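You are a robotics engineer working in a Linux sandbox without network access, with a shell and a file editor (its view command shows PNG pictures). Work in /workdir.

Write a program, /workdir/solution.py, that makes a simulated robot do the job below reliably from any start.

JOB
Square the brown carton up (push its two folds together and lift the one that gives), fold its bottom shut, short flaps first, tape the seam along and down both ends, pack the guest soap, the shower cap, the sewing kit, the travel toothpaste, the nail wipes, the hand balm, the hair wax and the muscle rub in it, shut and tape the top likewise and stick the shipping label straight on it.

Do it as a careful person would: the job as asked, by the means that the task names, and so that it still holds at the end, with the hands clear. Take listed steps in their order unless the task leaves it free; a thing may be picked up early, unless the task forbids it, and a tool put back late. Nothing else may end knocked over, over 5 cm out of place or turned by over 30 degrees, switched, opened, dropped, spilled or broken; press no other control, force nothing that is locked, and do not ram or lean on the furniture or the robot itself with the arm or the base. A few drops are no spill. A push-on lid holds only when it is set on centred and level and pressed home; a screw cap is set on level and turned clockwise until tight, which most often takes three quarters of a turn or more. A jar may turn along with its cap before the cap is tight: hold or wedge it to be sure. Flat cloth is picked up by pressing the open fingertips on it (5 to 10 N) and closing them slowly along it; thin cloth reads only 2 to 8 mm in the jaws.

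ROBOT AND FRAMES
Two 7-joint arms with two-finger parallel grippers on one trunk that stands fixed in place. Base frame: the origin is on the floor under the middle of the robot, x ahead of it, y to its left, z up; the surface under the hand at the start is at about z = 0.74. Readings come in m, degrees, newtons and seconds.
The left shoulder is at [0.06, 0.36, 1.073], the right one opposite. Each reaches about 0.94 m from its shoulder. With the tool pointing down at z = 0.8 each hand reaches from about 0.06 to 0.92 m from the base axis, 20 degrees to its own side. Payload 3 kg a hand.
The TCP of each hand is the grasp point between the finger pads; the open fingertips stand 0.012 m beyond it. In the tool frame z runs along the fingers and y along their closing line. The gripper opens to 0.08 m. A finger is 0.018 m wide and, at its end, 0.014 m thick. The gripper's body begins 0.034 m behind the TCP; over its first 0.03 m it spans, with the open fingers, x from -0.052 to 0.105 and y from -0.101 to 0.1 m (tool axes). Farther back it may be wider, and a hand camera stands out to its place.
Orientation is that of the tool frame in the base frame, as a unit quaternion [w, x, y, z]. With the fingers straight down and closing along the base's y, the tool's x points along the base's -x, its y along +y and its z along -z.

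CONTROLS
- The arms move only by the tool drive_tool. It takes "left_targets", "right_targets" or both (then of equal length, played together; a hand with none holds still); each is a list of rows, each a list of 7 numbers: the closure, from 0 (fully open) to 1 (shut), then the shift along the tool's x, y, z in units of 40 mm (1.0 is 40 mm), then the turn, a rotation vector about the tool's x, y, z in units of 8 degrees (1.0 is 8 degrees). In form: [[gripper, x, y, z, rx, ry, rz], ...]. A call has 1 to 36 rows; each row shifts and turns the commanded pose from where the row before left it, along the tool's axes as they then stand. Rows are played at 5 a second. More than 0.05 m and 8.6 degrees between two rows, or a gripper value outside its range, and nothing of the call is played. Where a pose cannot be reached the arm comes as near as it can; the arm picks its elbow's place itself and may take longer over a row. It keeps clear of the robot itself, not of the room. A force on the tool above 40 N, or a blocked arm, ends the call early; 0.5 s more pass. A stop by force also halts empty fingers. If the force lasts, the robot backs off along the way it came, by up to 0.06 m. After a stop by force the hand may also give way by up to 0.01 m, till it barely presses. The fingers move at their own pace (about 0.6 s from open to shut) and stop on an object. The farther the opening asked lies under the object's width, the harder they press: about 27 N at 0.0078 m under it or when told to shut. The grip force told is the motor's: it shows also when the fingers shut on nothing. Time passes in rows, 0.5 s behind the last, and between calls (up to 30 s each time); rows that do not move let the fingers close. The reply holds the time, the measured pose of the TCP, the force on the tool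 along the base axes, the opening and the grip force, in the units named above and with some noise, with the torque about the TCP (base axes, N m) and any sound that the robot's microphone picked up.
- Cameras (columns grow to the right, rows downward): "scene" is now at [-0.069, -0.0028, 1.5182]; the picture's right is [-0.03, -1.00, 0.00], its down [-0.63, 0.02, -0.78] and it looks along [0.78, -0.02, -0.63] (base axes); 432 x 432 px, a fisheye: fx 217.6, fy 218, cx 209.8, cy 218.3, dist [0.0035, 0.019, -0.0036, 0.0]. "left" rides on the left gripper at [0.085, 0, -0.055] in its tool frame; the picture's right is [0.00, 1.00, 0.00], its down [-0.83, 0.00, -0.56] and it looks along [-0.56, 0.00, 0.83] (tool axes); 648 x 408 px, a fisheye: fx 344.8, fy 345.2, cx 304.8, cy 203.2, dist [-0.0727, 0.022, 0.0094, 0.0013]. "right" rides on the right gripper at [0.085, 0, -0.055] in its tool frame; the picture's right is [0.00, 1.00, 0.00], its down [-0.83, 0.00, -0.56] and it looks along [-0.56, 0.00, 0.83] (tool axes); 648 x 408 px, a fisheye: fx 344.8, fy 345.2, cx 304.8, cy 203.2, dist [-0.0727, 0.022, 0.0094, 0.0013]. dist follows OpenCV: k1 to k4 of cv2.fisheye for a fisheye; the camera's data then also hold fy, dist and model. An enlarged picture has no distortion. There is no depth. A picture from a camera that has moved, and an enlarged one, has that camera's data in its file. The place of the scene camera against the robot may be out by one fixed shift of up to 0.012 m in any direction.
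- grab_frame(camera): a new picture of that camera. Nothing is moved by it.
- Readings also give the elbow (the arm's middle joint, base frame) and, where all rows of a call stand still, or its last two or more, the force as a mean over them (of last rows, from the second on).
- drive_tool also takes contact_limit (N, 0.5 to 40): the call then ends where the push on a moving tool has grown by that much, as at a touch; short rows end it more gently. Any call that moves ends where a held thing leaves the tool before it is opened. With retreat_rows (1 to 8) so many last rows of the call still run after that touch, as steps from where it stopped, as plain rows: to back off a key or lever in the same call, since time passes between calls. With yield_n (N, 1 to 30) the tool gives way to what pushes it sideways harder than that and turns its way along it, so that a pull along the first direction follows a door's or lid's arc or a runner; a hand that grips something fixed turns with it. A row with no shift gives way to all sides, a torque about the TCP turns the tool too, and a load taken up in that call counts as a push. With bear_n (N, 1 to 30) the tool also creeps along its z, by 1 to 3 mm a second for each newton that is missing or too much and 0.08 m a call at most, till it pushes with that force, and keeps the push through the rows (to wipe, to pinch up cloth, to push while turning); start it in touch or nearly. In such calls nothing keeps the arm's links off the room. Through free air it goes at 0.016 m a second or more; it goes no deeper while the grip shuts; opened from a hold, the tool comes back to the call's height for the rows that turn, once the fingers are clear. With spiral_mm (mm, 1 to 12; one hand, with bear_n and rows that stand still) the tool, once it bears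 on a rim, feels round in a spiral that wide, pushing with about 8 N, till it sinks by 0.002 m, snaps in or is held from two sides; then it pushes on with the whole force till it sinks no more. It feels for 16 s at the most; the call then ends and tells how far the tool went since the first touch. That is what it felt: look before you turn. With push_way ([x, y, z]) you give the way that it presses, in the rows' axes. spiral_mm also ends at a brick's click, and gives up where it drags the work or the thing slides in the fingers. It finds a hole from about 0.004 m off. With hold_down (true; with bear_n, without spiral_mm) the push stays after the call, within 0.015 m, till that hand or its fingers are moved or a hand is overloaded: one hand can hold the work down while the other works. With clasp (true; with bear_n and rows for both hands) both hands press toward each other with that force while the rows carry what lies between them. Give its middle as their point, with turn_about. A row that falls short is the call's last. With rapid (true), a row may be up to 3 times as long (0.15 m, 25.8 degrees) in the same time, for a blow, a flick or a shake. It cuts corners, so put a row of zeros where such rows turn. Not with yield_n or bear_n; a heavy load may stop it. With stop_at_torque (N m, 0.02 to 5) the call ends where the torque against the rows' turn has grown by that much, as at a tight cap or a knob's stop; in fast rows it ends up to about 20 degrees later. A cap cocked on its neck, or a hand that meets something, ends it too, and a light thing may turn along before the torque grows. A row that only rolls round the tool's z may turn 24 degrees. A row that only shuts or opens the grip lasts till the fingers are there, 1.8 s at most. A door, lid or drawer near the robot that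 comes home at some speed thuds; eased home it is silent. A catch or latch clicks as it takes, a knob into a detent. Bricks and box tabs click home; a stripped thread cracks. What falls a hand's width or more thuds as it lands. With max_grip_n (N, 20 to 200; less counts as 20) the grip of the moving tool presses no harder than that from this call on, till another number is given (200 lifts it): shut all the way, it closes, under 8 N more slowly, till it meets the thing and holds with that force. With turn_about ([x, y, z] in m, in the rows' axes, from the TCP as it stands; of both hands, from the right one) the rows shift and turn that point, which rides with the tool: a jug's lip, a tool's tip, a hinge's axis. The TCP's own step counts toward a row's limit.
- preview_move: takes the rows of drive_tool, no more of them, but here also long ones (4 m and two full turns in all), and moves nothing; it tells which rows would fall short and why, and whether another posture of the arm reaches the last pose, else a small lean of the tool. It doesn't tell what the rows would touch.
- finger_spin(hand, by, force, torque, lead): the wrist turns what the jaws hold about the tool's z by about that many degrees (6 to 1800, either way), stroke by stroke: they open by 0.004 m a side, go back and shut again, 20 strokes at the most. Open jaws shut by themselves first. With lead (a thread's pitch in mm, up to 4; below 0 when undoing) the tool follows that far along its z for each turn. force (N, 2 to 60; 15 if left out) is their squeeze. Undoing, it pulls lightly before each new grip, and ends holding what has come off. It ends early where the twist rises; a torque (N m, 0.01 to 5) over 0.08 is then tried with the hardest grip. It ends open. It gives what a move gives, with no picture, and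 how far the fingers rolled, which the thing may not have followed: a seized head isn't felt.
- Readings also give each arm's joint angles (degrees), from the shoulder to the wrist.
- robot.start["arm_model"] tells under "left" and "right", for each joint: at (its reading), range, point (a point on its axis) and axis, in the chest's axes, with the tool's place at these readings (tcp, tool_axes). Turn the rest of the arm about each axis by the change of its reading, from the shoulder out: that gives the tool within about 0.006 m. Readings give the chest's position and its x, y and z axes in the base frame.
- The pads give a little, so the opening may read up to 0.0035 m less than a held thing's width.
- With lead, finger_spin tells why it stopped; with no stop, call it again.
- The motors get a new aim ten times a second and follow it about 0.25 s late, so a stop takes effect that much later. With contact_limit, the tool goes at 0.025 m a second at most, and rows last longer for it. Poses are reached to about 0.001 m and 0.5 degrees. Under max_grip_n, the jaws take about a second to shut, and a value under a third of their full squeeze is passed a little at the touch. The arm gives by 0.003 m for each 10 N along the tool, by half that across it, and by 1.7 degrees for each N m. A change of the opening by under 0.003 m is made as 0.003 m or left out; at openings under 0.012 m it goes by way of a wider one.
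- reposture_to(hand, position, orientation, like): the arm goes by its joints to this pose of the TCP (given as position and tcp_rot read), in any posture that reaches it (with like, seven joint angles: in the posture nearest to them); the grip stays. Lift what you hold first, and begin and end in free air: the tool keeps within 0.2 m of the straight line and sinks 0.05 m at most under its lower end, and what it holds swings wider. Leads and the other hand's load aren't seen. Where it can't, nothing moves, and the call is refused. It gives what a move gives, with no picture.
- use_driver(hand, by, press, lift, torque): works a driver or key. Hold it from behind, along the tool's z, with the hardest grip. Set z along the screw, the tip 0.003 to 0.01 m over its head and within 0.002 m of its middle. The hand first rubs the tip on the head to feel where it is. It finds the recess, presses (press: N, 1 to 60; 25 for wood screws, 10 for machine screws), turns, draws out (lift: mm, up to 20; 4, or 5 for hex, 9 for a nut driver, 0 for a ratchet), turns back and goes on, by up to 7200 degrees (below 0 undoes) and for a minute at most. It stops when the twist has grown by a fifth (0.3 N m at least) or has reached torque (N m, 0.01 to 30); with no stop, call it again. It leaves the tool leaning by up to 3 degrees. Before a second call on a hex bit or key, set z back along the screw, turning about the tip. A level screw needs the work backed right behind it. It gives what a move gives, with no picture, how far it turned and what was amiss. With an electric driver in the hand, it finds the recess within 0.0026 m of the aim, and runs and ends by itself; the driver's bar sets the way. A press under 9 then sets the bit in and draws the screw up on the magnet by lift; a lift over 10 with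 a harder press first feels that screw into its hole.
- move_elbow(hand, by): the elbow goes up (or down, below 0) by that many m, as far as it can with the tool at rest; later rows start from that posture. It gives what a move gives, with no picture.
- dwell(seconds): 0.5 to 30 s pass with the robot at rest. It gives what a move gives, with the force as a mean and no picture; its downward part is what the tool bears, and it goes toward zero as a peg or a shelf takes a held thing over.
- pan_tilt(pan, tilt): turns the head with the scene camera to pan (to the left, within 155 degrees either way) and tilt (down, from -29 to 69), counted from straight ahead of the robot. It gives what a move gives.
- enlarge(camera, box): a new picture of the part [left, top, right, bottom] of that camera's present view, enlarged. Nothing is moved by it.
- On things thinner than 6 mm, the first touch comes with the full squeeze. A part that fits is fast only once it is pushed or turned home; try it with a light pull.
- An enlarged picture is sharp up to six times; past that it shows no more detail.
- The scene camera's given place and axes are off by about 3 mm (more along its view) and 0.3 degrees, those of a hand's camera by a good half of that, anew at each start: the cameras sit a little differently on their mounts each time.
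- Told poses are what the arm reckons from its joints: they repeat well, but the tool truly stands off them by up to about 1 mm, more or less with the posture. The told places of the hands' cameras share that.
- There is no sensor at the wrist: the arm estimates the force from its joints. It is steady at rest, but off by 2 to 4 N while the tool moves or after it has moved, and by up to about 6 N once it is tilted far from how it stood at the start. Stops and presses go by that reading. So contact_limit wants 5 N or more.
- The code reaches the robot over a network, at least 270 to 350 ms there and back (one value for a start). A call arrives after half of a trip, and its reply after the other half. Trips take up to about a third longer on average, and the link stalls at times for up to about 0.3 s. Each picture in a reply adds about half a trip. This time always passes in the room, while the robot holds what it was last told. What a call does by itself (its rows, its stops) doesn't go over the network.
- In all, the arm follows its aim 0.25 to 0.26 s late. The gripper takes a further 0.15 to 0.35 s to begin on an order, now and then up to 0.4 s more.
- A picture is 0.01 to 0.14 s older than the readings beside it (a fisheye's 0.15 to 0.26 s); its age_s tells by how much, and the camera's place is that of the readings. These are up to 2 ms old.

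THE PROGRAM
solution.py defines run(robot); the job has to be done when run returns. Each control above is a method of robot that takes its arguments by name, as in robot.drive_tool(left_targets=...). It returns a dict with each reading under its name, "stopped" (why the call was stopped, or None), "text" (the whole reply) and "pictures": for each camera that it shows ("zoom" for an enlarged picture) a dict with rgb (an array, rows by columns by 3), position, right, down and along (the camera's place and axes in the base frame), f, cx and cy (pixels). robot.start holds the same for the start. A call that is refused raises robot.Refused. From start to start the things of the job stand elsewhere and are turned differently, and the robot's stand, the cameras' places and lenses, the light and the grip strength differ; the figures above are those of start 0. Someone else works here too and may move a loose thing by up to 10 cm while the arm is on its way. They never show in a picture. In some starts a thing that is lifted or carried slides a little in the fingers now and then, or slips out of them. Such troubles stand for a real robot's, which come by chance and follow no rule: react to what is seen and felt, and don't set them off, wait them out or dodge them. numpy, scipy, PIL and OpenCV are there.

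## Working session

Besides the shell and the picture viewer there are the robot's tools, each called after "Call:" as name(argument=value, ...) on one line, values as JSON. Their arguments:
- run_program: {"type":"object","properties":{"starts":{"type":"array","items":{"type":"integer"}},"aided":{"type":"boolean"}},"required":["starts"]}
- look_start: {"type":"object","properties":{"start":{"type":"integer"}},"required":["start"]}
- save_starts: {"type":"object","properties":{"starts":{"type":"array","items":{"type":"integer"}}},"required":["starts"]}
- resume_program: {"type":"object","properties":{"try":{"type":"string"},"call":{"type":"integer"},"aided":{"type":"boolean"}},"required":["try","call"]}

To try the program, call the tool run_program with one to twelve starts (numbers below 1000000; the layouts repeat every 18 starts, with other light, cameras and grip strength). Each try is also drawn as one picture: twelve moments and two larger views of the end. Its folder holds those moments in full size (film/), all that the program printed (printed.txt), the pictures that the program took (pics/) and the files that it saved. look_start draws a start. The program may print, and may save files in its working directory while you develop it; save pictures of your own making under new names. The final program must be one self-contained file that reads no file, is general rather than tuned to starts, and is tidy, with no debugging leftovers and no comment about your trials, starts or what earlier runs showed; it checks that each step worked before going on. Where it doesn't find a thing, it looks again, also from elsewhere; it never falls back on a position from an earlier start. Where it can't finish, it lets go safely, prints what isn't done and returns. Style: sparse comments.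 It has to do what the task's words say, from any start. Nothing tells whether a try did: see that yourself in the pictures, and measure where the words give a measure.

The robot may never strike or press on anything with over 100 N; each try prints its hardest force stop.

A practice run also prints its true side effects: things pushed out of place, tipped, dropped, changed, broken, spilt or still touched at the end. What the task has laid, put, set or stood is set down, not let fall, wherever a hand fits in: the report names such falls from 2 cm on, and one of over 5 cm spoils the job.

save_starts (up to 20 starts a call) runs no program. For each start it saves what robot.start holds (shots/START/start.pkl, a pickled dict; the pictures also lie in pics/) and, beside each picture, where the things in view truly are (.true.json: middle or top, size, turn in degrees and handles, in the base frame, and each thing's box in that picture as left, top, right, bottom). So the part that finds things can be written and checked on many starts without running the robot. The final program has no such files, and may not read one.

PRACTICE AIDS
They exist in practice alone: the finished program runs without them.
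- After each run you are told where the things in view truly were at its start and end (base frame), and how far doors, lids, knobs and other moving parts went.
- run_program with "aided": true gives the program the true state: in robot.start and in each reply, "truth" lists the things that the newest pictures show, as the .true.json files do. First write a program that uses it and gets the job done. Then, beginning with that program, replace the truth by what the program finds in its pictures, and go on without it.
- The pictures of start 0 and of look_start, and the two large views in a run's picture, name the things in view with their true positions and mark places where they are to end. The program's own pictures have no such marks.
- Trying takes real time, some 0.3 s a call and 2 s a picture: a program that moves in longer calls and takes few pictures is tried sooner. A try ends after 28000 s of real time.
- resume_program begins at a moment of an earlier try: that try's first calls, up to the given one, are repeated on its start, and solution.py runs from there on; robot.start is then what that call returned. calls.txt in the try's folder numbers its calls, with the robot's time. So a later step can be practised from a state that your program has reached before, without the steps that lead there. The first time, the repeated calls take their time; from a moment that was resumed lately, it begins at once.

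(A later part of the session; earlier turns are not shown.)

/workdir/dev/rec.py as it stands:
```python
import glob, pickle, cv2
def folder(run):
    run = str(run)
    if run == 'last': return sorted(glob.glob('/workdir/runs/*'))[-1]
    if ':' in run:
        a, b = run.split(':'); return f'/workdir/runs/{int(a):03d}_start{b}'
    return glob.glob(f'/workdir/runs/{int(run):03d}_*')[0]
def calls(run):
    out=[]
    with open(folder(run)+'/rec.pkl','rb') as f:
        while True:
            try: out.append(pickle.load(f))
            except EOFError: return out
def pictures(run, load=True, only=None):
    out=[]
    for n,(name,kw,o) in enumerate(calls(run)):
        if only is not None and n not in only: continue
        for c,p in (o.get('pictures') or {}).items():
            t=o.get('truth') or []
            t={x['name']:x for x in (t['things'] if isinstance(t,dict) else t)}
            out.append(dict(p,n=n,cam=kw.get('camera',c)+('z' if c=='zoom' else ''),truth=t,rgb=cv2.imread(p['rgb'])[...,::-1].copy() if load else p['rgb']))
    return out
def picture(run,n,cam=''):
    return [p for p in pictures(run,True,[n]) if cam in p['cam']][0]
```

```bash
cd /workdir; cat src/c_see.py src/d_find.py src/f_plan.py
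```

```text
# ---------------------------------------------------------------- pictures

def fill(image, corners, value=1):
    cv2.fillConvexPoly(image, cv2.convexHull(np.int32(corners * 8)), value, shift=3)


def disc(width):
    return cv2.getStructuringElement(cv2.MORPH_ELLIPSE, (width, width))


class View:
    """A hand camera's picture, freed of its distortion, its colours measured against the bare table's."""
    FOCAL, WIDTH, HEIGHT = 320., 900, 520

    def __init__(self, picture, pose, opening):
        self.position = np.array(picture['position'])
        self.axes = np.array([picture['right'], picture['down'], picture['along']])
        x, y = np.meshgrid((np.arange(self.WIDTH) - self.WIDTH / 2) / self.FOCAL,
                           (np.arange(self.HEIGHT) - self.HEIGHT / 2) / self.FOCAL)
        radius = np.hypot(x, y) + 1e-9
        angle = np.arctan(radius)
        scale = angle * np.polyval([*picture['dist'][::-1], 1], angle ** 2) / radius
        u = np.float32(picture['cx'] + picture['f'] * x * scale)
        v = np.float32(picture['cy'] + picture['fy'] * y * scale)
        rows, columns = picture['rgb'].shape[:2]
        own = [np.array([[x, side * (opening / 2 + y), z] for x in (-.01, .01) for y, z in
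                         ((-.002, .013), (.015, .013), (-.002, -.01), (.029, -.034), (.006, -.034))])
               for side in (-1, 1)] + [block((0, .022), (-.1, .1), [-.034])]
        self.seen = (u > 0) & (v > 0) & (u < columns - 1) & (v < rows - 1) & ~self.mask(placed(pose, own))
        self.weight = np.float32(self.seen * np.cos(angle) ** 3)
        self.measure_colours(cv2.remap(picture['rgb'], u, v, cv2.INTER_LINEAR))

    def measure_colours(self, rgb):
        g = np.log(cv2.GaussianBlur(np.float32(rgb), (0, 0), .7) + 12)
        tones = np.dstack([g[..., 0] - g[..., 2], 1.5 * g[..., 1] - .75 * (g[..., 0] + g[..., 2]), g.mean(2)])
        blue = self.seen & (tones[..., 0] < -.08) & (abs(tones[..., 1]) < .18) & (tones[..., 2] > 3.9)
        table = np.median(tones[blue], 0) if blue.any() else np.float32([-.2, 0, 4.8])

        def smooth(layer):
            small = cv2.resize(layer, None, fx=1 / 6, fy=1 / 6, interpolation=cv2.INTER_AREA)
            return cv2.resize(cv2.GaussianBlur(small, (0, 0), 4), (self.WIDTH, self.HEIGHT))

        def near(off, tolerance):
            return self.seen & (np.hypot(off[..., 0], off[..., 1]) < tolerance) & (abs(off[..., 2] + .2) < .6)

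        def against(bare):
            bare = cv2.erode(np.float32(bare), disc(5))
            return tones - (smooth(tones * bare[..., None]) + .002 * table) / (smooth(bare)[..., None] + .002)

        edges = np.linalg.norm(cv2.morphologyEx(cv2.GaussianBlur(tones, (0, 0), 1.2), cv2.MORPH_GRADIENT, disc(3)), axis=2)
        even = near(tones - table, .3) & (edges < .015 + 2 * np.median(edges[self.seen]))
        _, patches = cv2.connectedComponents(cv2.erode(np.uint8(even), disc(3)))
        areas = np.bincount(patches[blue & (patches > 0)], minlength=patches.max() + 1)
        warm, green, self.light = against(near(against(areas[patches] > .15 * areas.max()), .08)).transpose(2, 0, 1)
        odd = np.hypot(warm, green) + np.interp(self.light, (-2, -.8, -.7, 0, 1), (1, -.1, -.1, 0, .3))
        self.thing = cv2.morphologyEx(np.float32(np.clip(odd / .06 - 2, -1, 1)), cv2.MORPH_CLOSE, disc(3))
        self.hue = np.degrees(np.arctan2(green, warm - .22))
        self.strength = np.hypot(green, warm - .22)

    def coloured(self, hue, strength, light=(-3, 1), tolerance=16):
        lit = (self.light > light[0]) & (self.light < light[1])
        return (abs(wrap(self.hue - hue)) < tolerance) & (self.strength > strength) & lit

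    def white(self):
        pale = np.uint8((self.thing > 0) & (self.strength < .3) & (self.light > -.05))
        return cv2.morphologyEx(pale, cv2.MORPH_CLOSE, disc(15)) > 0

    def project(self, points):
        d = (points - self.position) @ self.axes.T
        return d[..., :2] / np.maximum(d[..., 2:], .01) * self.FOCAL + (self.WIDTH / 2, self.HEIGHT / 2)

    def mask(self, parts, margin=0):
        out = np.zeros((self.HEIGHT, self.WIDTH), np.uint8)
        for part in parts:
            fill(out, self.project(part))
        return cv2.dilate(out, disc(2 * margin + 1)) > 0

    def sample(self, layer, points):
        uv = np.float32(self.project(points))
        return cv2.remap(np.float32(layer * self.seen), uv[..., 0], uv[..., 1], cv2.INTER_LINEAR)


class Evidence:
    """For each pixel of some views, from -1 to 1, whether it shows the thing that is looked for."""

    def __init__(self, views, layer):
        self.views = views
        self.layers = [np.float32(layer(view) * view.weight) for view in views]

    def covered(self, parts):
        total = 0.
        for view, layer in zip(self.views, self.layers):
            outlines = [view.project(part) for part in parts]
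            corners = np.vstack(outlines)
            low, high = (np.int32(np.clip(c, 0, (view.WIDTH, view.HEIGHT))) for c in (corners.min(0), corners.max(0) + 2))
            if (high > low).all():
                mask = np.zeros((high - low)[::-1], np.uint8)
                for outline in outlines:
                    fill(mask, outline - low)
                total += cv2.mean(layer[low[1]:high[1], low[0]:high[0]], mask)[0] * cv2.countNonZero(mask)
        return total

    def agreement(self, parts):
        masks = [view.mask(parts) for view in self.views]
        area = sum(view.weight[mask].sum() for view, mask in zip(self.views, masks))
        return sum(layer[mask].sum() for layer, mask in zip(self.layers, masks)) / (area + 20)

    def explains(self, parts):
        share = self.covered(parts) / (sum(layer[layer > 0].sum() for layer in self.layers) + 20)
        self.debug = self.agreement(parts), share
        return self.agreement(parts) > .45 and share > .5

    def fit(self, shape, starts, steps, halvings=5):
        """The numbers, from the best of the starts on, for which the shape covers the most evidence."""
        best = np.array(max(starts, key=lambda p: self.covered(shape(*p))), float)
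        score = self.covered(shape(*best))
        for level in range(halvings + 1):
            for _ in range(15):
                before = best
                for step in np.diag(steps) / 2 ** level:
                    for trial in (best + step, best - step):
                        if (value := self.covered(shape(*trial))) > score:
                            best, score = trial, value
                            break
                if best is before:
                    break
                while (value := self.covered(shape(*(trial := 2 * best - before)))) > score:
                    before, best, score = best, trial, value
        return best

    def locate(self, parts, x, y, yaws, step=.008):
        """Where a rigid thing stands on the table, and how well the pictures bear that out."""
        pose = flat(*self.fit(lambda *p: placed(flat(*p), parts), [(x, y, yaw) for yaw in yaws], (step, step, 6)))
        return pose, self.agreement(placed(pose, parts))


class Plan:
    """A grid over the table, seen from above."""
    CELL, CORNER, SIZE = .0025, np.array([.35, -.9]), (320, 640)
    POINTS = np.dstack([*(np.indices(SIZE) * CELL + CORNER[:, None, None]), np.full(SIZE, TABLE)])

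    @classmethod
    def of(cls, views, layer, height=0.):
        return np.array([view.sample(layer(view), cls.POINTS + (0, 0, height)) for view in views])

    @classmethod
    def peak(cls, grid, width):
        smooth = cv2.GaussianBlur(np.float32(grid), (0, 0), width / cls.CELL / 3)
        return (*cls.POINTS[np.unravel_index(smooth.argmax(), cls.SIZE)][:2], smooth.max())

    @classmethod
    def heights(cls, parts):
        grid = np.zeros(cls.SIZE, np.float32)
        for part in sorted(parts, key=lambda p: p[:, 2].max()):
            fill(grid, (part[:, 1::-1] - cls.CORNER[::-1]) / cls.CELL, float(part[:, 2].max() - TABLE))
        return grid

    @classmethod
    def at(cls, grid, points):
        index = np.clip(np.rint((points[..., :2] - cls.CORNER) / cls.CELL), 0, np.array(cls.SIZE) - 1).astype(int)
        return grid[index[..., 0], index[..., 1]]

    @classmethod
    def depth(cls, region):
        return cv2.distanceTransform(np.uint8(region), cv2.DIST_L2, 5) * cls.CELL

    @classmethod
    def grown(cls, grid, by):
        return cv2.dilate(np.float32(grid), disc(2 * round(by / cls.CELL) + 1))


# ---------------------------------------------------------------- finding things

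def find_table(views):
    bare = cv2.erode(np.uint8((Plan.of(views, lambda v: v.thing) < -.5).any(0)), disc(5))
    _, labels, stats, _ = cv2.connectedComponentsWithStats(bare)
    if len(stats) < 2:
        raise Trouble('the table is not in view')
    large = np.flatnonzero(stats[1:, cv2.CC_STAT_AREA] > .15 * stats[1:, cv2.CC_STAT_AREA].max()) + 1
    table = np.zeros(Plan.SIZE, np.uint8)
    fill(table, cv2.boxPoints(cv2.minAreaRect(cv2.findNonZero(np.uint8(np.isin(labels, large))))))
    return cv2.dilate(table, disc(5)) > 0


def over(view, region):
    """The pixels whose rays meet the table's plane within a region of the plan."""
    x, y = np.meshgrid(np.arange(view.WIDTH) - view.WIDTH / 2, np.arange(view.HEIGHT) - view.HEIGHT / 2)
    rays = np.dstack([x, y, np.full(x.shape, view.FOCAL)]) @ view.axes
    reach = (TABLE - view.position[2]) / np.minimum(rays[..., 2:], -1e-3)
    return Plan.at(region, view.position + rays * reach) > 0


def card_evidence(views, table, others):
    def layer(view):
        card = view.coloured(CARD_HUE, .3)
        return np.where(card, over(view, table) & ~view.mask(others), np.minimum(view.thing, -.2))
    return Evidence(views, layer)


def find_gun(views, table, expected=None):
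    def red(view):
        return view.coloured(GUN_HUE, .6)
    x, y, _ = Plan.peak(Plan.of(views, red, .053).sum(0) * table, .07)
    starts = [(*apply(flat(x, y, yaw), (-.034, -.009, 0))[:2], yaw) for yaw in range(-180, 180, 10)]
    if expected is not None:
        starts.append((*expected[:2, 3], yaw_of(expected)))
    evidence = Evidence(views, lambda v: 2. * red(v) - 1)
    pose = flat(*evidence.fit(lambda *p: placed(flat(*p), GUN_RED), starts, (.004, .004, 3)))
    return pose if evidence.agreement(placed(pose, GUN_RED)) > .5 else None


def narrow(region, width):
    """The parts of a region of the plan that are nowhere as wide as that."""
    wide = cv2.morphologyEx(np.uint8(region), cv2.MORPH_OPEN, disc(round(width / Plan.CELL)))
    return region & (Plan.grown(wide, .005) == 0)


def find_label(views, table, expected=None):
    white = cv2.morphologyEx(Plan.of(views, View.white, LABEL_HEIGHT).max(0), cv2.MORPH_CLOSE, disc(9)) > .5
    dark = Plan.of(views, lambda v: (v.light < -.45) & (v.strength < .3), LABEL_HEIGHT).max(0)
    inner = Plan.depth(narrow(white, .095) & table) > .025
    x, y, _ = Plan.peak(inner * cv2.GaussianBlur(dark, (0, 0), 15), .06)
    if expected is not None:
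        x, y = expected[:2, 3]
    pose, fit = Evidence(views, lambda v: 2. * v.white() - 1).locate(LABEL, x, y, range(-75, 90, 15))
    return flat(*pose[:2, 3], wrap(yaw_of(pose), 180)) if fit > .35 else None


def find_tube(views, table, others):
    """The pose of the carton that lies on its side, and the angle between its walls."""
    evidence = card_evidence(views, table, others)
    x, y, _ = Plan.peak(Plan.of(views, lambda v: v.coloured(CARD_HUE, .3)).sum(0) * table, .25)
    starts = [(x, y + WIDE / 2 * cos(angle), yaw, angle) for yaw in range(-30, 31, 10) for angle in (1, 30, 55, 80)]

    def shape(x, y, yaw, angle):
        return placed(flat(x, y, yaw), tube_shape(max(angle, 0)))
    *pose, angle = best = evidence.fit(shape, starts, (.02, .02, 6, 8), 6)
    return (flat(*pose), max(angle, 0)) if evidence.explains(shape(*best)) else None


def find_carton(views, table, others, height, expected, flaps):
    """The pose of the middle of the upright carton, and the angles of its upper flaps."""
    evidence = card_evidence(views, table, others)
    x, y, _ = Plan.peak(Plan.of(views, lambda v: v.coloured(CARD_HUE, .3), height).prod(0) * table, .2)
    starts = [(*expected[:2, 3], yaw_of(expected))] + [(x, y, yaw_of(expected) + yaw) for yaw in range(-90, 90, 15)]

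    def shape(x, y, yaw, *flaps):
        return placed(flat(x, y, yaw, TABLE + height), carton_shape(height, np.clip(flaps, -100, 90)))
    pose = evidence.fit(lambda *p: shape(*p, *flaps), starts, (.008, .008, 4), 3)
    best = evidence.fit(shape, [(*pose, *flaps)], (.004, .004, 2, 16, 16, 16, 16), 4)
    if not evidence.explains(shape(*best)):
        return None
    return flat(*best[:3], TABLE + height), np.clip(best[3:], -100, 90)


def find_clutter(views, table, known):
    """Heights for whatever else hides the table: the wider, the taller it is taken to be."""
    bare = (Plan.of(views, lambda v: v.thing) < -.5).any(0) | (Plan.grown(Plan.heights(known), .015) > 0)
    return 3 * np.maximum(Plan.depth(~bare) - .008, 0) * table


def good_evidence(views, table, others):
    return Evidence(views, lambda v: np.where(over(v, table) & ~v.mask(others), v.thing, np.minimum(v.thing, 0)))


def find_goods(views, table, others, names):
    """Each good by its colour among the small things on the table, then its place by its outline."""
    free = {view: ~view.mask(others, 4) for view in views}
    solid = Plan.of(views, lambda v: v.thing * free[v], .018)
    small = narrow((solid.min(0) > -.3) & (solid.max(0) > .3) & (Plan.depth(table) > .012), .08)
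    small = cv2.morphologyEx(np.uint8(small), cv2.MORPH_OPEN, disc(7))
    looks = Plan.of(views, free.get, .018).sum(0) + .5
    goods = []
    for name in names:
        size, *colour = GOODS[name]
        tinted = Plan.of(views, lambda v: v.coloured(*colour, 8) & free[v], size[2] - .006).sum(0) / looks
        x, y, amount = Plan.peak(tinted * small, .05)
        if amount > .015:
            x, y, _ = Plan.peak(small * (np.linalg.norm(Plan.POINTS[..., :2] - (x, y), axis=2) < .04), .05)
            goods.append(Good(name, size, size[0] == size[1], flat(x, y, 0)))
            goods[-1].amount = amount
    rough = {good: [apply(good.pose, drum(0, 0, .012, (0, .02)))] for good in goods}
    for _ in range(2):
        for good in goods:
            evidence = good_evidence(views, table, others + [p for g in goods if g is not good for p in rough[g]])
            good.pose, good.fit = evidence.locate(good.shape(np.eye(4)), *good.pose[:2, 3], range(0, 180, 15))
            rough[good] = good.shape()
    return goods


# ---------------------------------------------------------------- choosing grips and places

@dataclass
class Grip:
    hand: str
    pose: np.ndarray  # of the tool, in the good's frame
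    width: float
    opening: float
    cost: float


class Obstacles:
    def __init__(self, heights):
        self.heights = heights
        self.tight, self.roomy = Plan.grown(heights, .003), Plan.grown(heights, .01)

    def cost(self, hand, poses, opening, limit=.708):
        """For each pose of the tool: 0 where the hand has room, 1 where it has little, else infinite."""
        cost = np.full(len(poses), np.inf)
        fine = reachable(hand, poses, limit) & reachable(hand, raised(poses, .18), limit)
        points = hand_points(opening) @ poses[fine, :3, :3].transpose(0, 2, 1) + poses[fine, None, :3, 3]
        tight, roomy = ((points[..., 2] - TABLE - Plan.at(grid, points)).min(1) > .002 for grid in (self.tight, self.roomy))
        cost[fine] = np.where(roomy, 0, np.where(tight, 1, np.inf))
        return cost


def grips(good, obstacles, packing, limit=.708):
    """The ways to take a good where it stands, the best first. For packing it is taken across, and nearly from above."""
    length, width, height = good.size
    steepest = (15 if good.round else 25) if packing else 45
    ways = [(heading, width, 0) for heading in range(0, 360, 15 if good.round else 180)]
    if not good.round and not packing and length < .072:
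        ways += [(90, length, 1), (270, length, 1)]
    found = []
    for hand in SIDE:
        for heading, across, penalty in ways:
            most = .004 if good.round else (length + width - across) / 2 - .012
            offsets = [BERTHS[good.name][2]] if packing else np.linspace(-most, most, 5)
            tries = [(lean, offset) for lean in range(-steepest, steepest + 1, 5) for offset in offsets]
            poses = np.array([turn('z', heading) @ tool((-offset, 0, min(height - .002, .032)), 0, lean) for lean, offset in tries])
            for slack in (.024, .012):
                opening = min(across + slack, .08)
                costs = obstacles.cost(hand, good.pose @ poses, opening, limit) + abs(twist(hand, good.pose @ poses)) / 300
                costs += [abs(lean) / 30 + abs(offset) * 40 - 60 * (opening - across) + penalty for lean, offset in tries]
                best = costs.argmin()
                if costs[best] < np.inf:
                    far_side = SIDE[hand] * good.pose[1, 3] < -.02
                    found.append(Grip(hand, poses[best], across, opening, costs[best] + far_side))
    return sorted(found, key=lambda grip: grip.cost)


def free_place(good, grip, now, later, allowed):
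    """The best place within `allowed` to which this grip can bring the good now, and from which it can be packed later."""
    length, width, height = good.size
    cells = Plan.POINTS[::5, ::5][allowed[::5, ::5]]
    places = np.repeat([turn('z', yaw) for yaw in range(0, 360, 30)], len(cells), 0)
    places[:, :3, 3] = np.tile(cells, (12, 1))
    foot = drum(0, 0, width / 2, [0]) if good.round else block(np.linspace(-.5, .5, 7) * length, (-width / 2, width / 2), [0])
    foot = foot @ places[:, :3, :3].transpose(0, 2, 1) + places[:, None, :3, 3]
    gap = Plan.at(Plan.depth(now.heights < .002), foot).min(1)
    fine = Plan.at(allowed, foot).all(1) & (gap > .012)
    places, gap = places[fine], gap[fine]
    cost = now.cost(grip.hand, places @ grip.pose, grip.opening) + np.interp(gap, (.012, .036, .1), (2, 0, .6))
    cost += np.min([later.cost(grip.hand, places @ tool((0, 0, height - .002), heading), width + .024)
                    for heading in range(0, 360, 90 if good.round else 180)], 0)
    cost += abs(twist(grip.hand, places @ grip.pose) - twist(grip.hand, good.pose @ grip.pose)) / 400
    cost += np.linalg.norm(places[:, :2, 3] - good.pose[:2, 3], axis=1)
    return (cost.min(), places[cost.argmin()]) if len(cost) else (np.inf, None)


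def pull(good, obstacles):
    """A hand, its shut fingertips' pose on the good's top, and the poses through which they draw it within reach."""
    hand = 'left' if good.pose[1, 3] > 0 else 'right'
    out = from_shoulder(hand, good.pose[:3, 3])
    outward = np.degrees(np.arctan2(out[1], out[0]))
    middle = good.pose[:3, 3] + (0, 0, good.size[2])
    presses = np.array([fingertip(middle - short * np.array([*way(outward), 0]), outward + 180 + aside, -lean, 1)
                        for short in (0, .004, .008) for lean in (30, 35, 40, 45) for aside in (0, -15, 15)])
    fine = obstacles.cost(hand, presses, 0, .712) < np.inf
    if not fine.any():
        return None
    press = inverse(good.pose) @ presses[fine.argmax()]
    for distance in (.04, .06, .08, .1):
        for aside in (0, -30, 30, -60, 60):
            for spin in [0] if good.round else (0, -20, 20, -40, 40):
                end = shift(*-distance * way(outward + aside), 0) @ good.pose @ turn('z', spin)
                path = np.array([blend(good.pose, end, share) for share in np.linspace(0, 1, 6)])
                clear = not any(Plan.at(obstacles.heights, good.shape(pose)[0]).any() for pose in path[1:])
                if clear and (obstacles.cost(hand, path @ press, 0, .712) < np.inf).all():
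                    if grips(Good(good.name, good.size, good.round, end), obstacles, False, .698):
                        return hand, press, path
```

```bash
cd /workdir; cat dev/build.sh dev/exp.sh dev/trace.py dev/notes.sh dev/log.sh; ls runs 2>/dev/null | tail; ls
```

```text
#!/bin/bash
# build.sh [final | stop_after_method|- [run call]]
cd /workdir
if [ "$1" = final ]; then cat src/*.py > solution.py; else
cat src/*.py dev/dbg.py dev/trace.py > solution.py
if [ -n "$1" ] && [ "$1" != - ]; then sed -i "s/^STOP_AFTER = None/STOP_AFTER = '$1'/" solution.py; fi
if [ -n "$2" ]; then sed -i "s/^REPLAY = None/REPLAY = ('$2', $3)/" solution.py; fi; fi
python3 -m py_compile solution.py
#!/bin/bash
# exp.sh file : solution = src + Spy + an experiment that defines exp(r)
cd /workdir; cat src/*.py dev/dbg.py dev/$1 > solution.py
cat >> solution.py <<'P'

def run(robot):
    import traceback
    r = Spy(robot)
    try: exp(r)
    except Exception: r.say('CRASH', traceback.format_exc()[-900:])
P
python3 -m py_compile solution.py
import traceback
_Job, _run, _explains = Job, run, Evidence.explains
STOP_AFTER = None
def _e(P, t, dy=0, per=360):
    if P is None or t is None: return 'none'
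    c = t.get('centre') or t['top']
    return f"({(P[0,3]-c[0])*1e3:.1f} {(P[1,3]-c[1])*1e3:.1f} {wrap(yaw_of(P)-t['yaw']-dy,per):.1f})"
class Stop(BaseException): pass
def _wrap(name, after=None):
    f = getattr(_Job, name)
    def g(s, *a, **k):
        r = s.arms.robot
        if after is None: r.say('==', name, *[x.name for x in a if hasattr(x, 'name')], f't={r.t}')
        try: out = f(s, *a, **k)
        except Trouble as e:
            if not getattr(e, 'told', 0): r.say('TROUBLE in', name, e); e.told = 1
            raise
        if after: after(s, r, *a)
        if name == STOP_AFTER: raise Stop
        return out
    g.__name__ = name; g.__doc__ = f.__doc__; setattr(_Job, name, g)
def _goods(s, r, *a): r.say('goods', ' '.join(g.name[-4:] + _e(g.pose, r.truth.get(g.name), 0, .01 if g.round else 180) for g in s.goods))
def _survey(s, r): r.say('survey gun', _e(s.gun, r.truth.get('red tape gun')), 'label', _e(s.label, r.truth.get('shipping label'), 90), 'flat', _e(s.tube, r.truth.get('brown carton'), 90), round(s.angle), 'spot', s.spot[:2, 3])
def _tube(s, r): r.say('tube', s.tube[:2, 3], round(yaw_of(s.tube), 1), _e(s.tube, r.fresh.get('brown carton'), 90), round(s.angle), 'true', [v['now'] for k, v in r.fresh.items() if k.endswith(('left wall', 'right wall'))])
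def _carton(s, r, *a):
    t = r.truth.get('brown carton'); e = ''
    if t:
        b = r.truth.get('brown carton back wall'); c = (np.array(t['centre']) + b['centre']) / 2 if b else t['centre']
        e = _e(s.carton, dict(centre=list(c), yaw=t['yaw']), 0, 180) + f" z={c[2]:.3f}"
    end = 'top' if s.height == TOP else 'bottom'
    r.say('carton', s.carton[:2, 3], round(yaw_of(s.carton), 1), e, s.flaps.round(), 'true', {k.split()[2][0]: round(v['now']) for k, v in r.fresh.items() if k.endswith(end + ' flap')})
def _approach(s, r, g, h, p, o): r.say('at', g.name, h, 'lean', round(np.degrees(np.arccos(min(1, -p[2, 2])))), _e(g.pose, r.truth.get(g.name), 0, .01 if g.round else 180))
def _gun(s, r): r.say('gun', _e(s.gun, r.fresh.get('red tape gun')))
for _n, _a in dict(see_goods=_goods, survey=_survey, look_at_tube=_tube, look_at_carton=_carton, approach=_approach, take_gun=_gun).items(): _wrap(_n, _a)
for _n in 'let_go look_again make_room slide_flat bend_open stand_up fold_short_bottom straighten fold_long_bottom shut_bottom turn_over splay pack put_in fold_short_top shut_top tape stick_label'.split(): _wrap(_n)
def run(robot):
    r = Spy(robot)
    def explains(s, parts):
        ok = _explains(s, parts)
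        if min(s.debug) < .7: r.say('explains', np.round(s.debug, 2), ok)
        return ok
    Evidence.explains = explains
    try: _run(r)
    except Stop: pass
    except Exception: r.say('CRASH', traceback.format_exc()[-700:])
    r.say('END t=', r.t)
#!/bin/bash
# notes.sh run-prefix [grep pattern] : the traced remarks of runs
for d in /workdir/runs/$1*; do echo "--- $(basename $d)"; awk '/^#/{n=$1} /^>>/{sub(/^>> /,""); print n,$0} /^    !!/{if ($0 !~ /!! heard: (rip|snap|, )*$/) print n,substr($0,5,230)} /^(Traceback|  File|    [a-z]{3}|[A-Z])/{print}' $d/log.txt | grep -E "${2:-.}" | sed "s/'//g"; done
#!/bin/bash
# log.sh run[:start] [fields, default pF] [from] [to]
python3 - "$1" "${2:-pF}" "${3:-0}" "${4:-99999}" <<'P'
import sys,re
sys.path.insert(0,'/workdir/dev')
from rec import folder
keep=sys.argv[2]; n=0; out=[]
for l in open(folder(sys.argv[1])+'/log.txt'):
    l=l.rstrip()
    if l.startswith('#'):
        n=int(l[1:].split()[0])
    if not int(sys.argv[3])<=n<=int(sys.argv[4]): continue
    if l.startswith('#'):
        hands=[h[0] for h in ('left','right') if h+'_targets' in l] or ['l','r']
        if 'b' in keep: hands=['l','r']
        if keep!='-' and 'enlarge' not in l and 'grab' not in l: out.append(re.sub(r'drive_tool |_targets|eft|ight| t=\S+','',l))
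    elif l.startswith('    !!'): out.append(f'  #{n}'+l[3:260])
    elif l.startswith('    '):
        if l[4] in hands and keep!='-':
            f=re.findall(r'(\w)=(\[[^\]]*\]|\S+)',l); out[-1]+=' |'+l[4]+' '+' '.join(k+v.replace(', ',' ') for k,v in f if k in keep)
    else: out.append(f'  #{n} '+l.replace("'",''))
print('\n'.join(out))
P
050_start50
051_start38
052_start38
053_start38
054_start38
055_start38
056_start36
057_start36
058_start38
059_start38
__pycache__
dev
pics
runs
shots
solution.py
src
start0
```

```bash
cd /workdir; dev/log.sh 059 pF | cut -c1-200; cat dev/dbg.py; cat dev/dry.py
```

```text
#1 r=6 |r p[0.6878 -0.3704 0.8173] F[-1.8 -0.8 2.4]
#2 r=2 contact_limit=12 |r p[0.6875 -0.3697 0.7669] F[-0.4 -1.0 2.6]
#3 r=2 |r p[0.6873 -0.3698 0.7674] F[-0.3 -1.7 2.0]
#4 r=4 |r p[0.6877 -0.3695 0.7677] F[0.8 -1.9 3.7]
#5 r=3 |r p[0.6877 -0.3695 0.7677] F[0.9 -1.6 3.6]
  #6 >> gun in hand [-0.4  1.6 -0.8] [-93.6 -19.8  28.4] pry 12.9 droop -0.1 1
#7 r=4 |r p[0.6872 -0.37 0.8667] F[-0.4 -1.6 -3.4]
  #8 >> gun in hand [-0.8  1.9 -2.3] [-93.2 -19.1  29.9] pry 12.8 droop -2.0 3
#9 r=6 |r p[0.66 -0.3723 1.0159] F[0.1 -0.5 -2.0]
#10 r=21 |r p[0.8195 0.0012 1.1536] F[-2.2 1.3 -0.8]
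  #11 >> gun in hand [ 1.6  2.9 -2.2] [-91.4 -18.8  31.2] pry 13.2 droop -2.7 92
#12 r=6 |r p[0.8192 -0.0016 1.0397] F[-2.1 1.8 -1.9]
#13 r=7 |r p[0.7994 -0.0011 1.0387] F[-2.6 2.7 -3.6]
  #13 >> lag [-1.7703 -2.0507 -0.2791]
#14 r=4 |r p[0.7916 -0.0013 1.0392] F[1.4 0.5 -2.4]
  #14 >> lag [ 3.0403 -2.1269 -0.4605]
#15 r=2 |r p[0.7882 -0.0015 1.0394] F[3.3 1.0 -3.4]
  #15 >> lag [ 5.0123 -1.6823 -0.4981]
#16 r=2 |r p[0.7865 -0.0013 1.0396] F[4.4 0.7 -3.1]
  #16 >> lag [ 5.8968 -1.3159 -0.3942]
  #16 >> error [-0.0147  0.      0.    ]
  #17 >> gun in hand [ 0.1  3.  -2.7] [-91.5 -20.9  30.8] pry 14.6 droop -2.8 91
#18 r=4 |r p[0.7861 -0.0015 1.0592] F[2.4 1.3 -3.4]
  #18 !! heard: rip
  #18 >> lag [ 4.6604 -2.4602 -0.6501]
#19 r=6 |r p[0.7863 -0.0013 1.0891] F[1.6 2.5 -3.7]
  #19 !! heard: rip
  #19 >> lag [ 4.3179 -1.9862 -0.6673]
  #20 >> gun in hand [ 0.4  3.5 -2.8] [-91.9 -20.   30.9] pry 14.3 droop -2.9 91
#21 r=8 |r p[0.7716 -0.0003 1.119] F[-0.9 2.1 4.4]
  #21 !! heard: rip, rip
  #21 >> lag [-1.9652 -0.6142  2.0248]
#22 r=4 |r p[0.7662 -0.0009 1.1194] F[1.4 2.9 12.0]
  #22 >> lag [ 3.6759 -0.9322  6.7096]
#23 r=2 |r p[0.765 0.0 1.1193] F[-0.5 2.6 7.9]
  #23 >> lag [-0.8392 -1.3232  3.9912]
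  #23 >> error [-0.0147  0.      0.0032]
#24 r=4 |r p[0.7405 -0.0005 1.1192] F[0.7 2.2 6.1]
  #24 !! heard: rip
  #24 >> lag [-0.6693 -2.5996  3.9602]
  #25 >> gun in hand [ 1.   3.3 -2. ] [-91.8 -19.3  30.8] pry 13.7 droop -2.4 91
#26 l=13 |l p[0.6482 0.0624 0.9354] F[-1.5 -2.5 -0.2]
#27 l=3 |l p[0.6486 0.0627 0.9329] F[-6.9 -1.0 33.2]
#28 r=12 |r p[0.6492 0.001 1.1201] F[-1.0 0.5 4.6]
  #28 !! heard: rip, rip
  #28 >> lag [-1.85   -2.0172  2.5233]
#29 r=15 |r p[0.5349 0.0032 1.1201] F[-1.8 1.4 2.6]
  #29 !! heard: rip, rip, rip
  #29 >> lag [-2.146  -1.2124  1.6906]
  #30 >> gun in hand [ 1.   2.5 -2.2] [-91.9 -19.5  31.3] pry 13.4 droop -2.8 90
#31 r=16 |r p[0.3763 0.0058 1.0526] F[-1.4 1.6 -0.4]
  #31 >> lag [-0.7749 -0.5826 -0.3809]
  #32 >> gun in hand [-0.1  2.  -1.8] [-92.6 -20.3  30.3] pry 13.5 droop -1.9 85
#33 r=3 |r p[0.3661 0.0058 1.045] F[-1.8 0.5 -1.6]
  #33 >> lag [-0.5712 -0.4955  0.4853]
#34 r=13 |r p[0.3682 0.0058 0.9795] F[-4.0 0.8 -2.2]
  #34 !! heard: rip
  #34 >> lag [-1.5082 -1.1815 -0.0503]
  #35 >> gun in hand [-0.   2.  -1.9] [-92.6 -20.   30.4] pry 13.4 droop -2.0 85
#36 r=14 |r p[0.4001 0.0047 1.0373] F[-2.7 1.6 -2.6]
#37 r=5 |r p[0.4159 0.0046 1.0463] F[-2.6 2.0 -2.4]
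  #37 >> lag [-0.9212 -1.6887  0.4254]
#38 r=3 |r p[0.4169 0.0051 1.0469] F[-4.4 1.8 -0.9]
  #38 !! heard: snap
  #38 >> lag [-2.3662 -1.1235  0.7782]
#39 r=2 |r p[0.3776 0.0043 1.0661] F[-1.5 0.8 -2.7]
  #40 >> gun in hand [-0.   2.4 -1.5] [-92.4 -19.6  29.9] pry 13.4 droop -1.4 87
#41 r=4 |r p[0.3778 -0.1354 1.1261] F[-2.7 2.3 -2.4]
import pickle, time, os, sys, glob, shutil
np.set_printoptions(precision=4, suppress=True, linewidth=200)
REPLAY = None
class Spy:
    """development wrapper: logs every call, keeps the truth, replays an earlier try's replies"""
    def __init__(s, robot):
        s._r = robot; s.start = robot.start; s.Refused = robot.Refused; s.n = 0; s.truth = {}; s.fresh = {}; s.log = open('log.txt', 'w'); s.t0 = time.time(); s.t = 0
        s.old, s.upto = (glob.glob(f'/workdir/runs/{REPLAY[0]}*')[0], REPLAY[1]) if REPLAY else (None, 0)
        os.makedirs('p', exist_ok=True); s.rec = open('rec.pkl', 'wb'); s.past = []
        if s.old:
            with open(s.old + '/rec.pkl', 'rb') as f:
                s.past = [pickle.load(f) for _ in range(s.upto + 1)]
            s.start = s._full(s.past[0][2])
        s._keep('start', {}, s.start, s.past[0][2] if s.old else None); s._take(s.start)
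    def _full(s, o):
        o = dict(o)
        if o.get('pictures'):
            o['pictures'] = {c: dict(p, rgb=cv2.imread(glob.glob(p['rgb'])[0])[..., ::-1].copy()) for c, p in o['pictures'].items()}
        return o
    def _keep(s, name, kw, o, thin=None):
        if thin is None:
            thin = dict(o)
            if o.get('pictures'):
                thin['pictures'] = {}
                for c, p in o['pictures'].items():
                    cv2.imwrite(f'p/{s.n:03d}_{c}.png', p['rgb'][..., ::-1], [cv2.IMWRITE_PNG_COMPRESSION, 1])
                    thin['pictures'][c] = dict(p, rgb=s._home() + f'/p/{s.n:03d}_{c}.png')
        pickle.dump((name, kw, thin), s.rec); s.rec.flush()
    def _home(s):
        return os.getcwd()
    def _take(s, o):
        t = o.get('truth')
        if t:
            s.fresh = {x['name']: x for x in (t['things'] if isinstance(t, dict) else t)}
            s.truth.update(s.fresh)
    def __getattr__(s, name):
        f = getattr(s._r, name)
        def call(**kw):
            s.n += 1
            if s.n <= s.upto:
                name0, kw0, thin = s.past[s.n]; o = s._full(thin)
                if name0 != name: raise RuntimeError(f'replay mismatch at {s.n}: {name0} vs {name}')
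                if repr(kw0) != repr(kw): s.say('REPLAY DIFFERS at', s.n)
                s._keep(name0, kw0, o, thin)
            else:
                o = f(**kw); s._keep(name, kw, o)
            if o.get('pictures'): s._take(o)
            s.t = o.get('t', s.t)
            line = f"#{s.n} t={s.t} {name} " + ' '.join(f"{k}={len(v) if 'targets' in k else v}" for k, v in kw.items())
            if 'left_position' in o:
                for h in ('left', 'right'):
                    w_, x_, y_, z_ = o[h+'_tcp_rot']; Z = Rotation.from_quat([x_, y_, z_, w_]).as_matrix()[:, 2]
                    line += f"\n    {h[0]} p={o[h+'_position']} z={np.round(Z,2).tolist()} F={o[h+'_force']} M={o[h+'_ft_torque']} w={o[h+'_width']} g={o[h+'_gripper_force']} q={o[h+'_joint angles']}"
                known = ('stops so far', 't:', 'left_', 'right_', 'chest', 'head', 'left joints', 'right joints')
                extra = [l for l in o['text'].split('\n') if not l.startswith(known)]
                if extra or o['stopped']: line += f"\n    !! " + ' | '.join(extra)
            s.log.write(line + '\n'); s.log.flush()
            return o
        return call
    def say(s, *a):
        s.log.write('>> ' + ' '.join(str(x) for x in a) + '\n'); s.log.flush()
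    def parts(s):
        short = lambda k: k.replace('brown carton ', '').replace(' flap', '').replace('bottom', 'B').replace('top', 'T')
        s.say({short(k): v['now'] for k, v in s.fresh.items() if 'now' in v}, {k[-6:]: (v.get('centre'), v.get('yaw'), v.get('tilt')) for k, v in s.fresh.items() if k in ('brown carton',)})
# dry run without pictures: exact arms, truth for vision; reports reach, clearances and the swept map
import sys; sys.path.insert(0,'/workdir/dev')
from t2 import *
import layouts, copy, json
def world(n):
    run=[r for r in RUNS if int(r.split(':')[1])%18==n]
    T=layouts.truth(n)
    if run: T={**alltruth(run[0]),**T}
    if 'brown carton' not in T: T['brown carton']={'centre':[.70,-.11,.742],'yaw':-90}
    if 'red tape gun' not in T: T['red tape gun']={'centre':[.72,-.339,.76],'yaw':3}
    return T
class Fake:
    class Refused(Exception): pass
    def __init__(s):
        s.T={'left':tool((.53,.2,1.07)),'right':tool((.55,-.2,1.07))}; s.w={'left':.08,'right':.08}; s.t=0; s.job=None; s.stage=''; s.n=0
        s.start=s.reply(); s.issues={}; s.swept=np.full(Plan.SIZE,9.,np.float32); s.hold={}
    def reply(s):
        o={'stopped':None,'text':'rip snap'}
        for h in SIDE:
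            o[h+'_position']=s.T[h][:3,3].copy(); o[h+'_tcp_rot']=np.roll(Rotation.from_matrix(s.T[h][:3,:3]).as_quat(),1); o[h+'_width']=s.w[h]; o[h+'_force']=[0,15*SIDE[h],0]
        return o
    def flag(s,what,val,worse=min):
        k=(s.stage,what); s.issues[k]=worse(s.issues.get(k,val),val)
    def check(s,h):
        T=s.T[h]; wrist=from_shoulder(h,T[:3,3]-.2104*T[:3,2]); al=wrist@T[:3,2]; r=np.hypot(al,np.sqrt(wrist@wrist-al**2)-.088)
        if r>.7125: s.flag(h+' reach',round(r,3),max)
        if T[2,2]<-.6 and abs(twist(h,T))>165 and s.stage in('make_room','pack'): s.flag(h+' twist',round(abs(twist(h,T))),max)
        P=apply(T,hand_points(s.w[h])); j=s.job
        if s.hold.get(h)=='gun': P=np.vstack([P]+placed(T@inverse(GUN_GRIP),[GUN[0],GUN[2],block((.12,.154),(-.063,-.02),(0,.055))]))
        if s.stage not in('make_room','pack','survey','stick_label'):
            idx=np.clip(np.rint((P[:,:2]-Plan.CORNER)/Plan.CELL),0,np.array(Plan.SIZE)-1).astype(int); np.minimum.at(s.swept,(idx[:,0],idx[:,1]),P[:,2]-TABLE)
        if j.table is None: return
        things={'goods':j.loose(getattr(j,'taking',None)),'table':[]}
        if s.stage!='stick_label' or h=='left': things['feeder']=placed(j.label,FEEDER)
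        if not getattr(j,'gunning',False) or h=='left': things['gun']=placed(j.gun,[GUN[0],GUN[2],GUN[3]])
        if s.stage in('make_room','pack') and not getattr(j,'inside',False): things['card']=j.card()
        for k,parts in things.items():
            key=(k,np.vstack(parts).round(4).tobytes() if parts else 0)
            if key not in s.cache: s.cache[key]=Plan.heights(parts)
            H=Plan.at(s.cache[key],P); m=(H>0)|(k=='table')
            if m.any():
                c=(P[:,2]-TABLE-H)[m].min()
                if c<(.003 if k!='table' else 0) and not getattr(j,'sliding',0): s.flag(h+' '+k,(round(c*1e3),*P[m][(P[:,2]-H)[m].argmin()].round(3).tolist()))
    cache={}
    def drive_tool(s,**k):
        s.n+=1; n=max(len(k.get(h+'_targets',[])) for h in SIDE); s.t+=n/5+.85; assert n<=36
        for i in range(n):
            for h in SIDE:
                if h+'_targets' in k:
                    r=k[h+'_targets'][i]; D=shift(np.array(r[1:4])*.04); D[:3,:3]=Rotation.from_rotvec(np.radians(np.array(r[4:])*8)).as_matrix()
                    d,a=apart(np.eye(4),D)
                    if d>.05 or a>8.6: s.flag('ROW',(round(d,3),round(a,1)),max)
                    s.T[h]=s.T[h]@D; s.w[h]=max(.08*(1-r[0]),s.grip if r[0]==1 else 0); s.check(h)
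        return s.reply()
    grip=0
    def reposture_to(s,hand,position,orientation,like):
        s.T[hand]=shift(position); s.T[hand][:3,:3]=Rotation.from_quat(np.roll(orientation,-1)).as_matrix(); s.check(hand); s.t+=6; return s.reply()
def dry(n,jitter=0,verbose=False):
    W=world(n); rb=Fake(); rng=np.random.default_rng(jitter); moves=[]
    P=lambda t,dy=0: flat(*t['centre'][:2],t['yaw']+dy)
    class J(Job):
        def survey(s):
            next(s.overviews()); front=.568 if n in(9,11) else .52
            X,Y=Plan.POINTS[...,0],Plan.POINTS[...,1]; left,right=json.load(open('/workdir/dev/tables.json')).get(str(n),[0,0,.55,-.75])[2:]
            s.table=(X>front)&(X<1.12)&(Y<left)&(Y>right); s.gun=P(W['red tape gun']); s.label=P(W['shipping label'],90); s.tube=P(W['brown carton'],90)
            s.goods=[Good(k,v[0],v[0][0]==v[0][1],P(W[k])) for k,v in GOODS.items()]
            if jitter:
                for g,p in zip(s.goods,rng.permutation([g.pose for g in s.goods])): g.pose=p@turn('z',rng.uniform(0,360))
            s.clutter=np.float32(3*np.maximum(X-.95,0)*(Y<.08)*(Y>-.2))
            s.choose_spot() if hasattr(s,'choose_spot') else None
            x=max(.645,front+.1); s.spot=s.spot if s.spot is not None else flat(x,max(0,s.gun[1,3]+.34),-400*(x-.645))
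        def look_at_tube(s): next(s.close_views()); s.tube,s.angle=s.flat_spot(),(80 if s.bent else 0)
        def slide_flat(s): s.sliding=1; super().slide_flat(); s.sliding=0
        bent=False
        def bend_open(s): super().bend_open(); s.bent=True
        def look_at_carton(s,e,f): next(s.close_views()); s.carton,s.flaps=e,np.array(f,float)
        def approach(s,g,h,p,o):
            s.taking=g; s.cur=g
            if o==0: rb.grip=0; moves.append('PULL'+h[0]+g.name[-4:])
            super().approach(g,h,p,o)
        def take(s,g,grip): rb.grip=grip.width; moves.append(f"{'P' if s.carton is not None and getattr(s,'packing',0) else 'S'}{grip.hand[0]}:{g.name.split()[-1][:4]}{np.degrees(np.arccos(min(1,-grip.pose[2,2]))):.0f}"); super().take(g,grip); s.inside=getattr(s,'packing',0)
        def put_in(s,g,grip): s.packing=1; super().put_in(g,grip); s.packing=0; s.inside=False
        def release(s,*a): super().release(*a); s.taking=None; rb.grip=0
        def take_gun(s): s.gunning=True; rb.grip=HANDLE; super().take_gun(); rb.hold['right']='gun'
        def put_gun_back(s): rb.hold['right']=None; super().put_gun_back(); s.gunning=False; rb.grip=0
    job=J(rb); rb.job=job; job.arms.view=lambda h:None
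    class E:
        def locate(s,parts,x,y,yaws,step): return job.cur.pose.copy(),1
    G=vars(sys.modules["t2"]); G['good_evidence']=lambda *a:E(); G['find_gun']=lambda *a:job.gun; G['find_label']=lambda *a:job.label
    pose0=job.arms.pose
    def pose(h):
        T=pose0(h)
        if sys._getframe(1).f_code.co_name=='bear':
            f=sys._getframe(1).f_locals; d=np.zeros(3); d[f['axis']]=f['preload']; T=shift(job.carton[:3,:3]@d)@T
        return T
    job.arms.pose=pose; t0=time.time(); res='ok'
    for name in STEPS[:2] if jitter else STEPS:
        rb.stage=name; t=rb.t
        try: getattr(job,name)()
        except Trouble as e: res=f'{name}: {e}'; break
        if verbose: print(name,round(rb.t-t))
        if name=='make_room': snapshot=[g.shape()[0] for g in job.goods]; rb.snapshot=snapshot
    if jitter and res=='ok':
        job.carton=raised(job.spot,TOP); job.height=TOP; job.flaps=np.array([0,0,-78,-78]); rb.stage='pack'
        try: job.pack()
        except Trouble as e: res=f'pack: {e}'
    print(n,res,f't={rb.t:.0f} calls={rb.n} cpu={time.time()-t0:.0f}',' '.join(moves),{' '.join(k):(float(v) if np.isscalar(v) else v) for k,v in rb.issues.items()})
    return rb
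STEPS='survey make_room square_up stand_up fold_short_bottom straighten fold_long_bottom shut_bottom turn_over splay pack fold_short_top shut_top stick_label'.split()
if __name__=='__main__':
    for a in sys.argv[1:]:
        rb=dry(*map(int,a.split(':')),verbose=len(sys.argv)==2)
```

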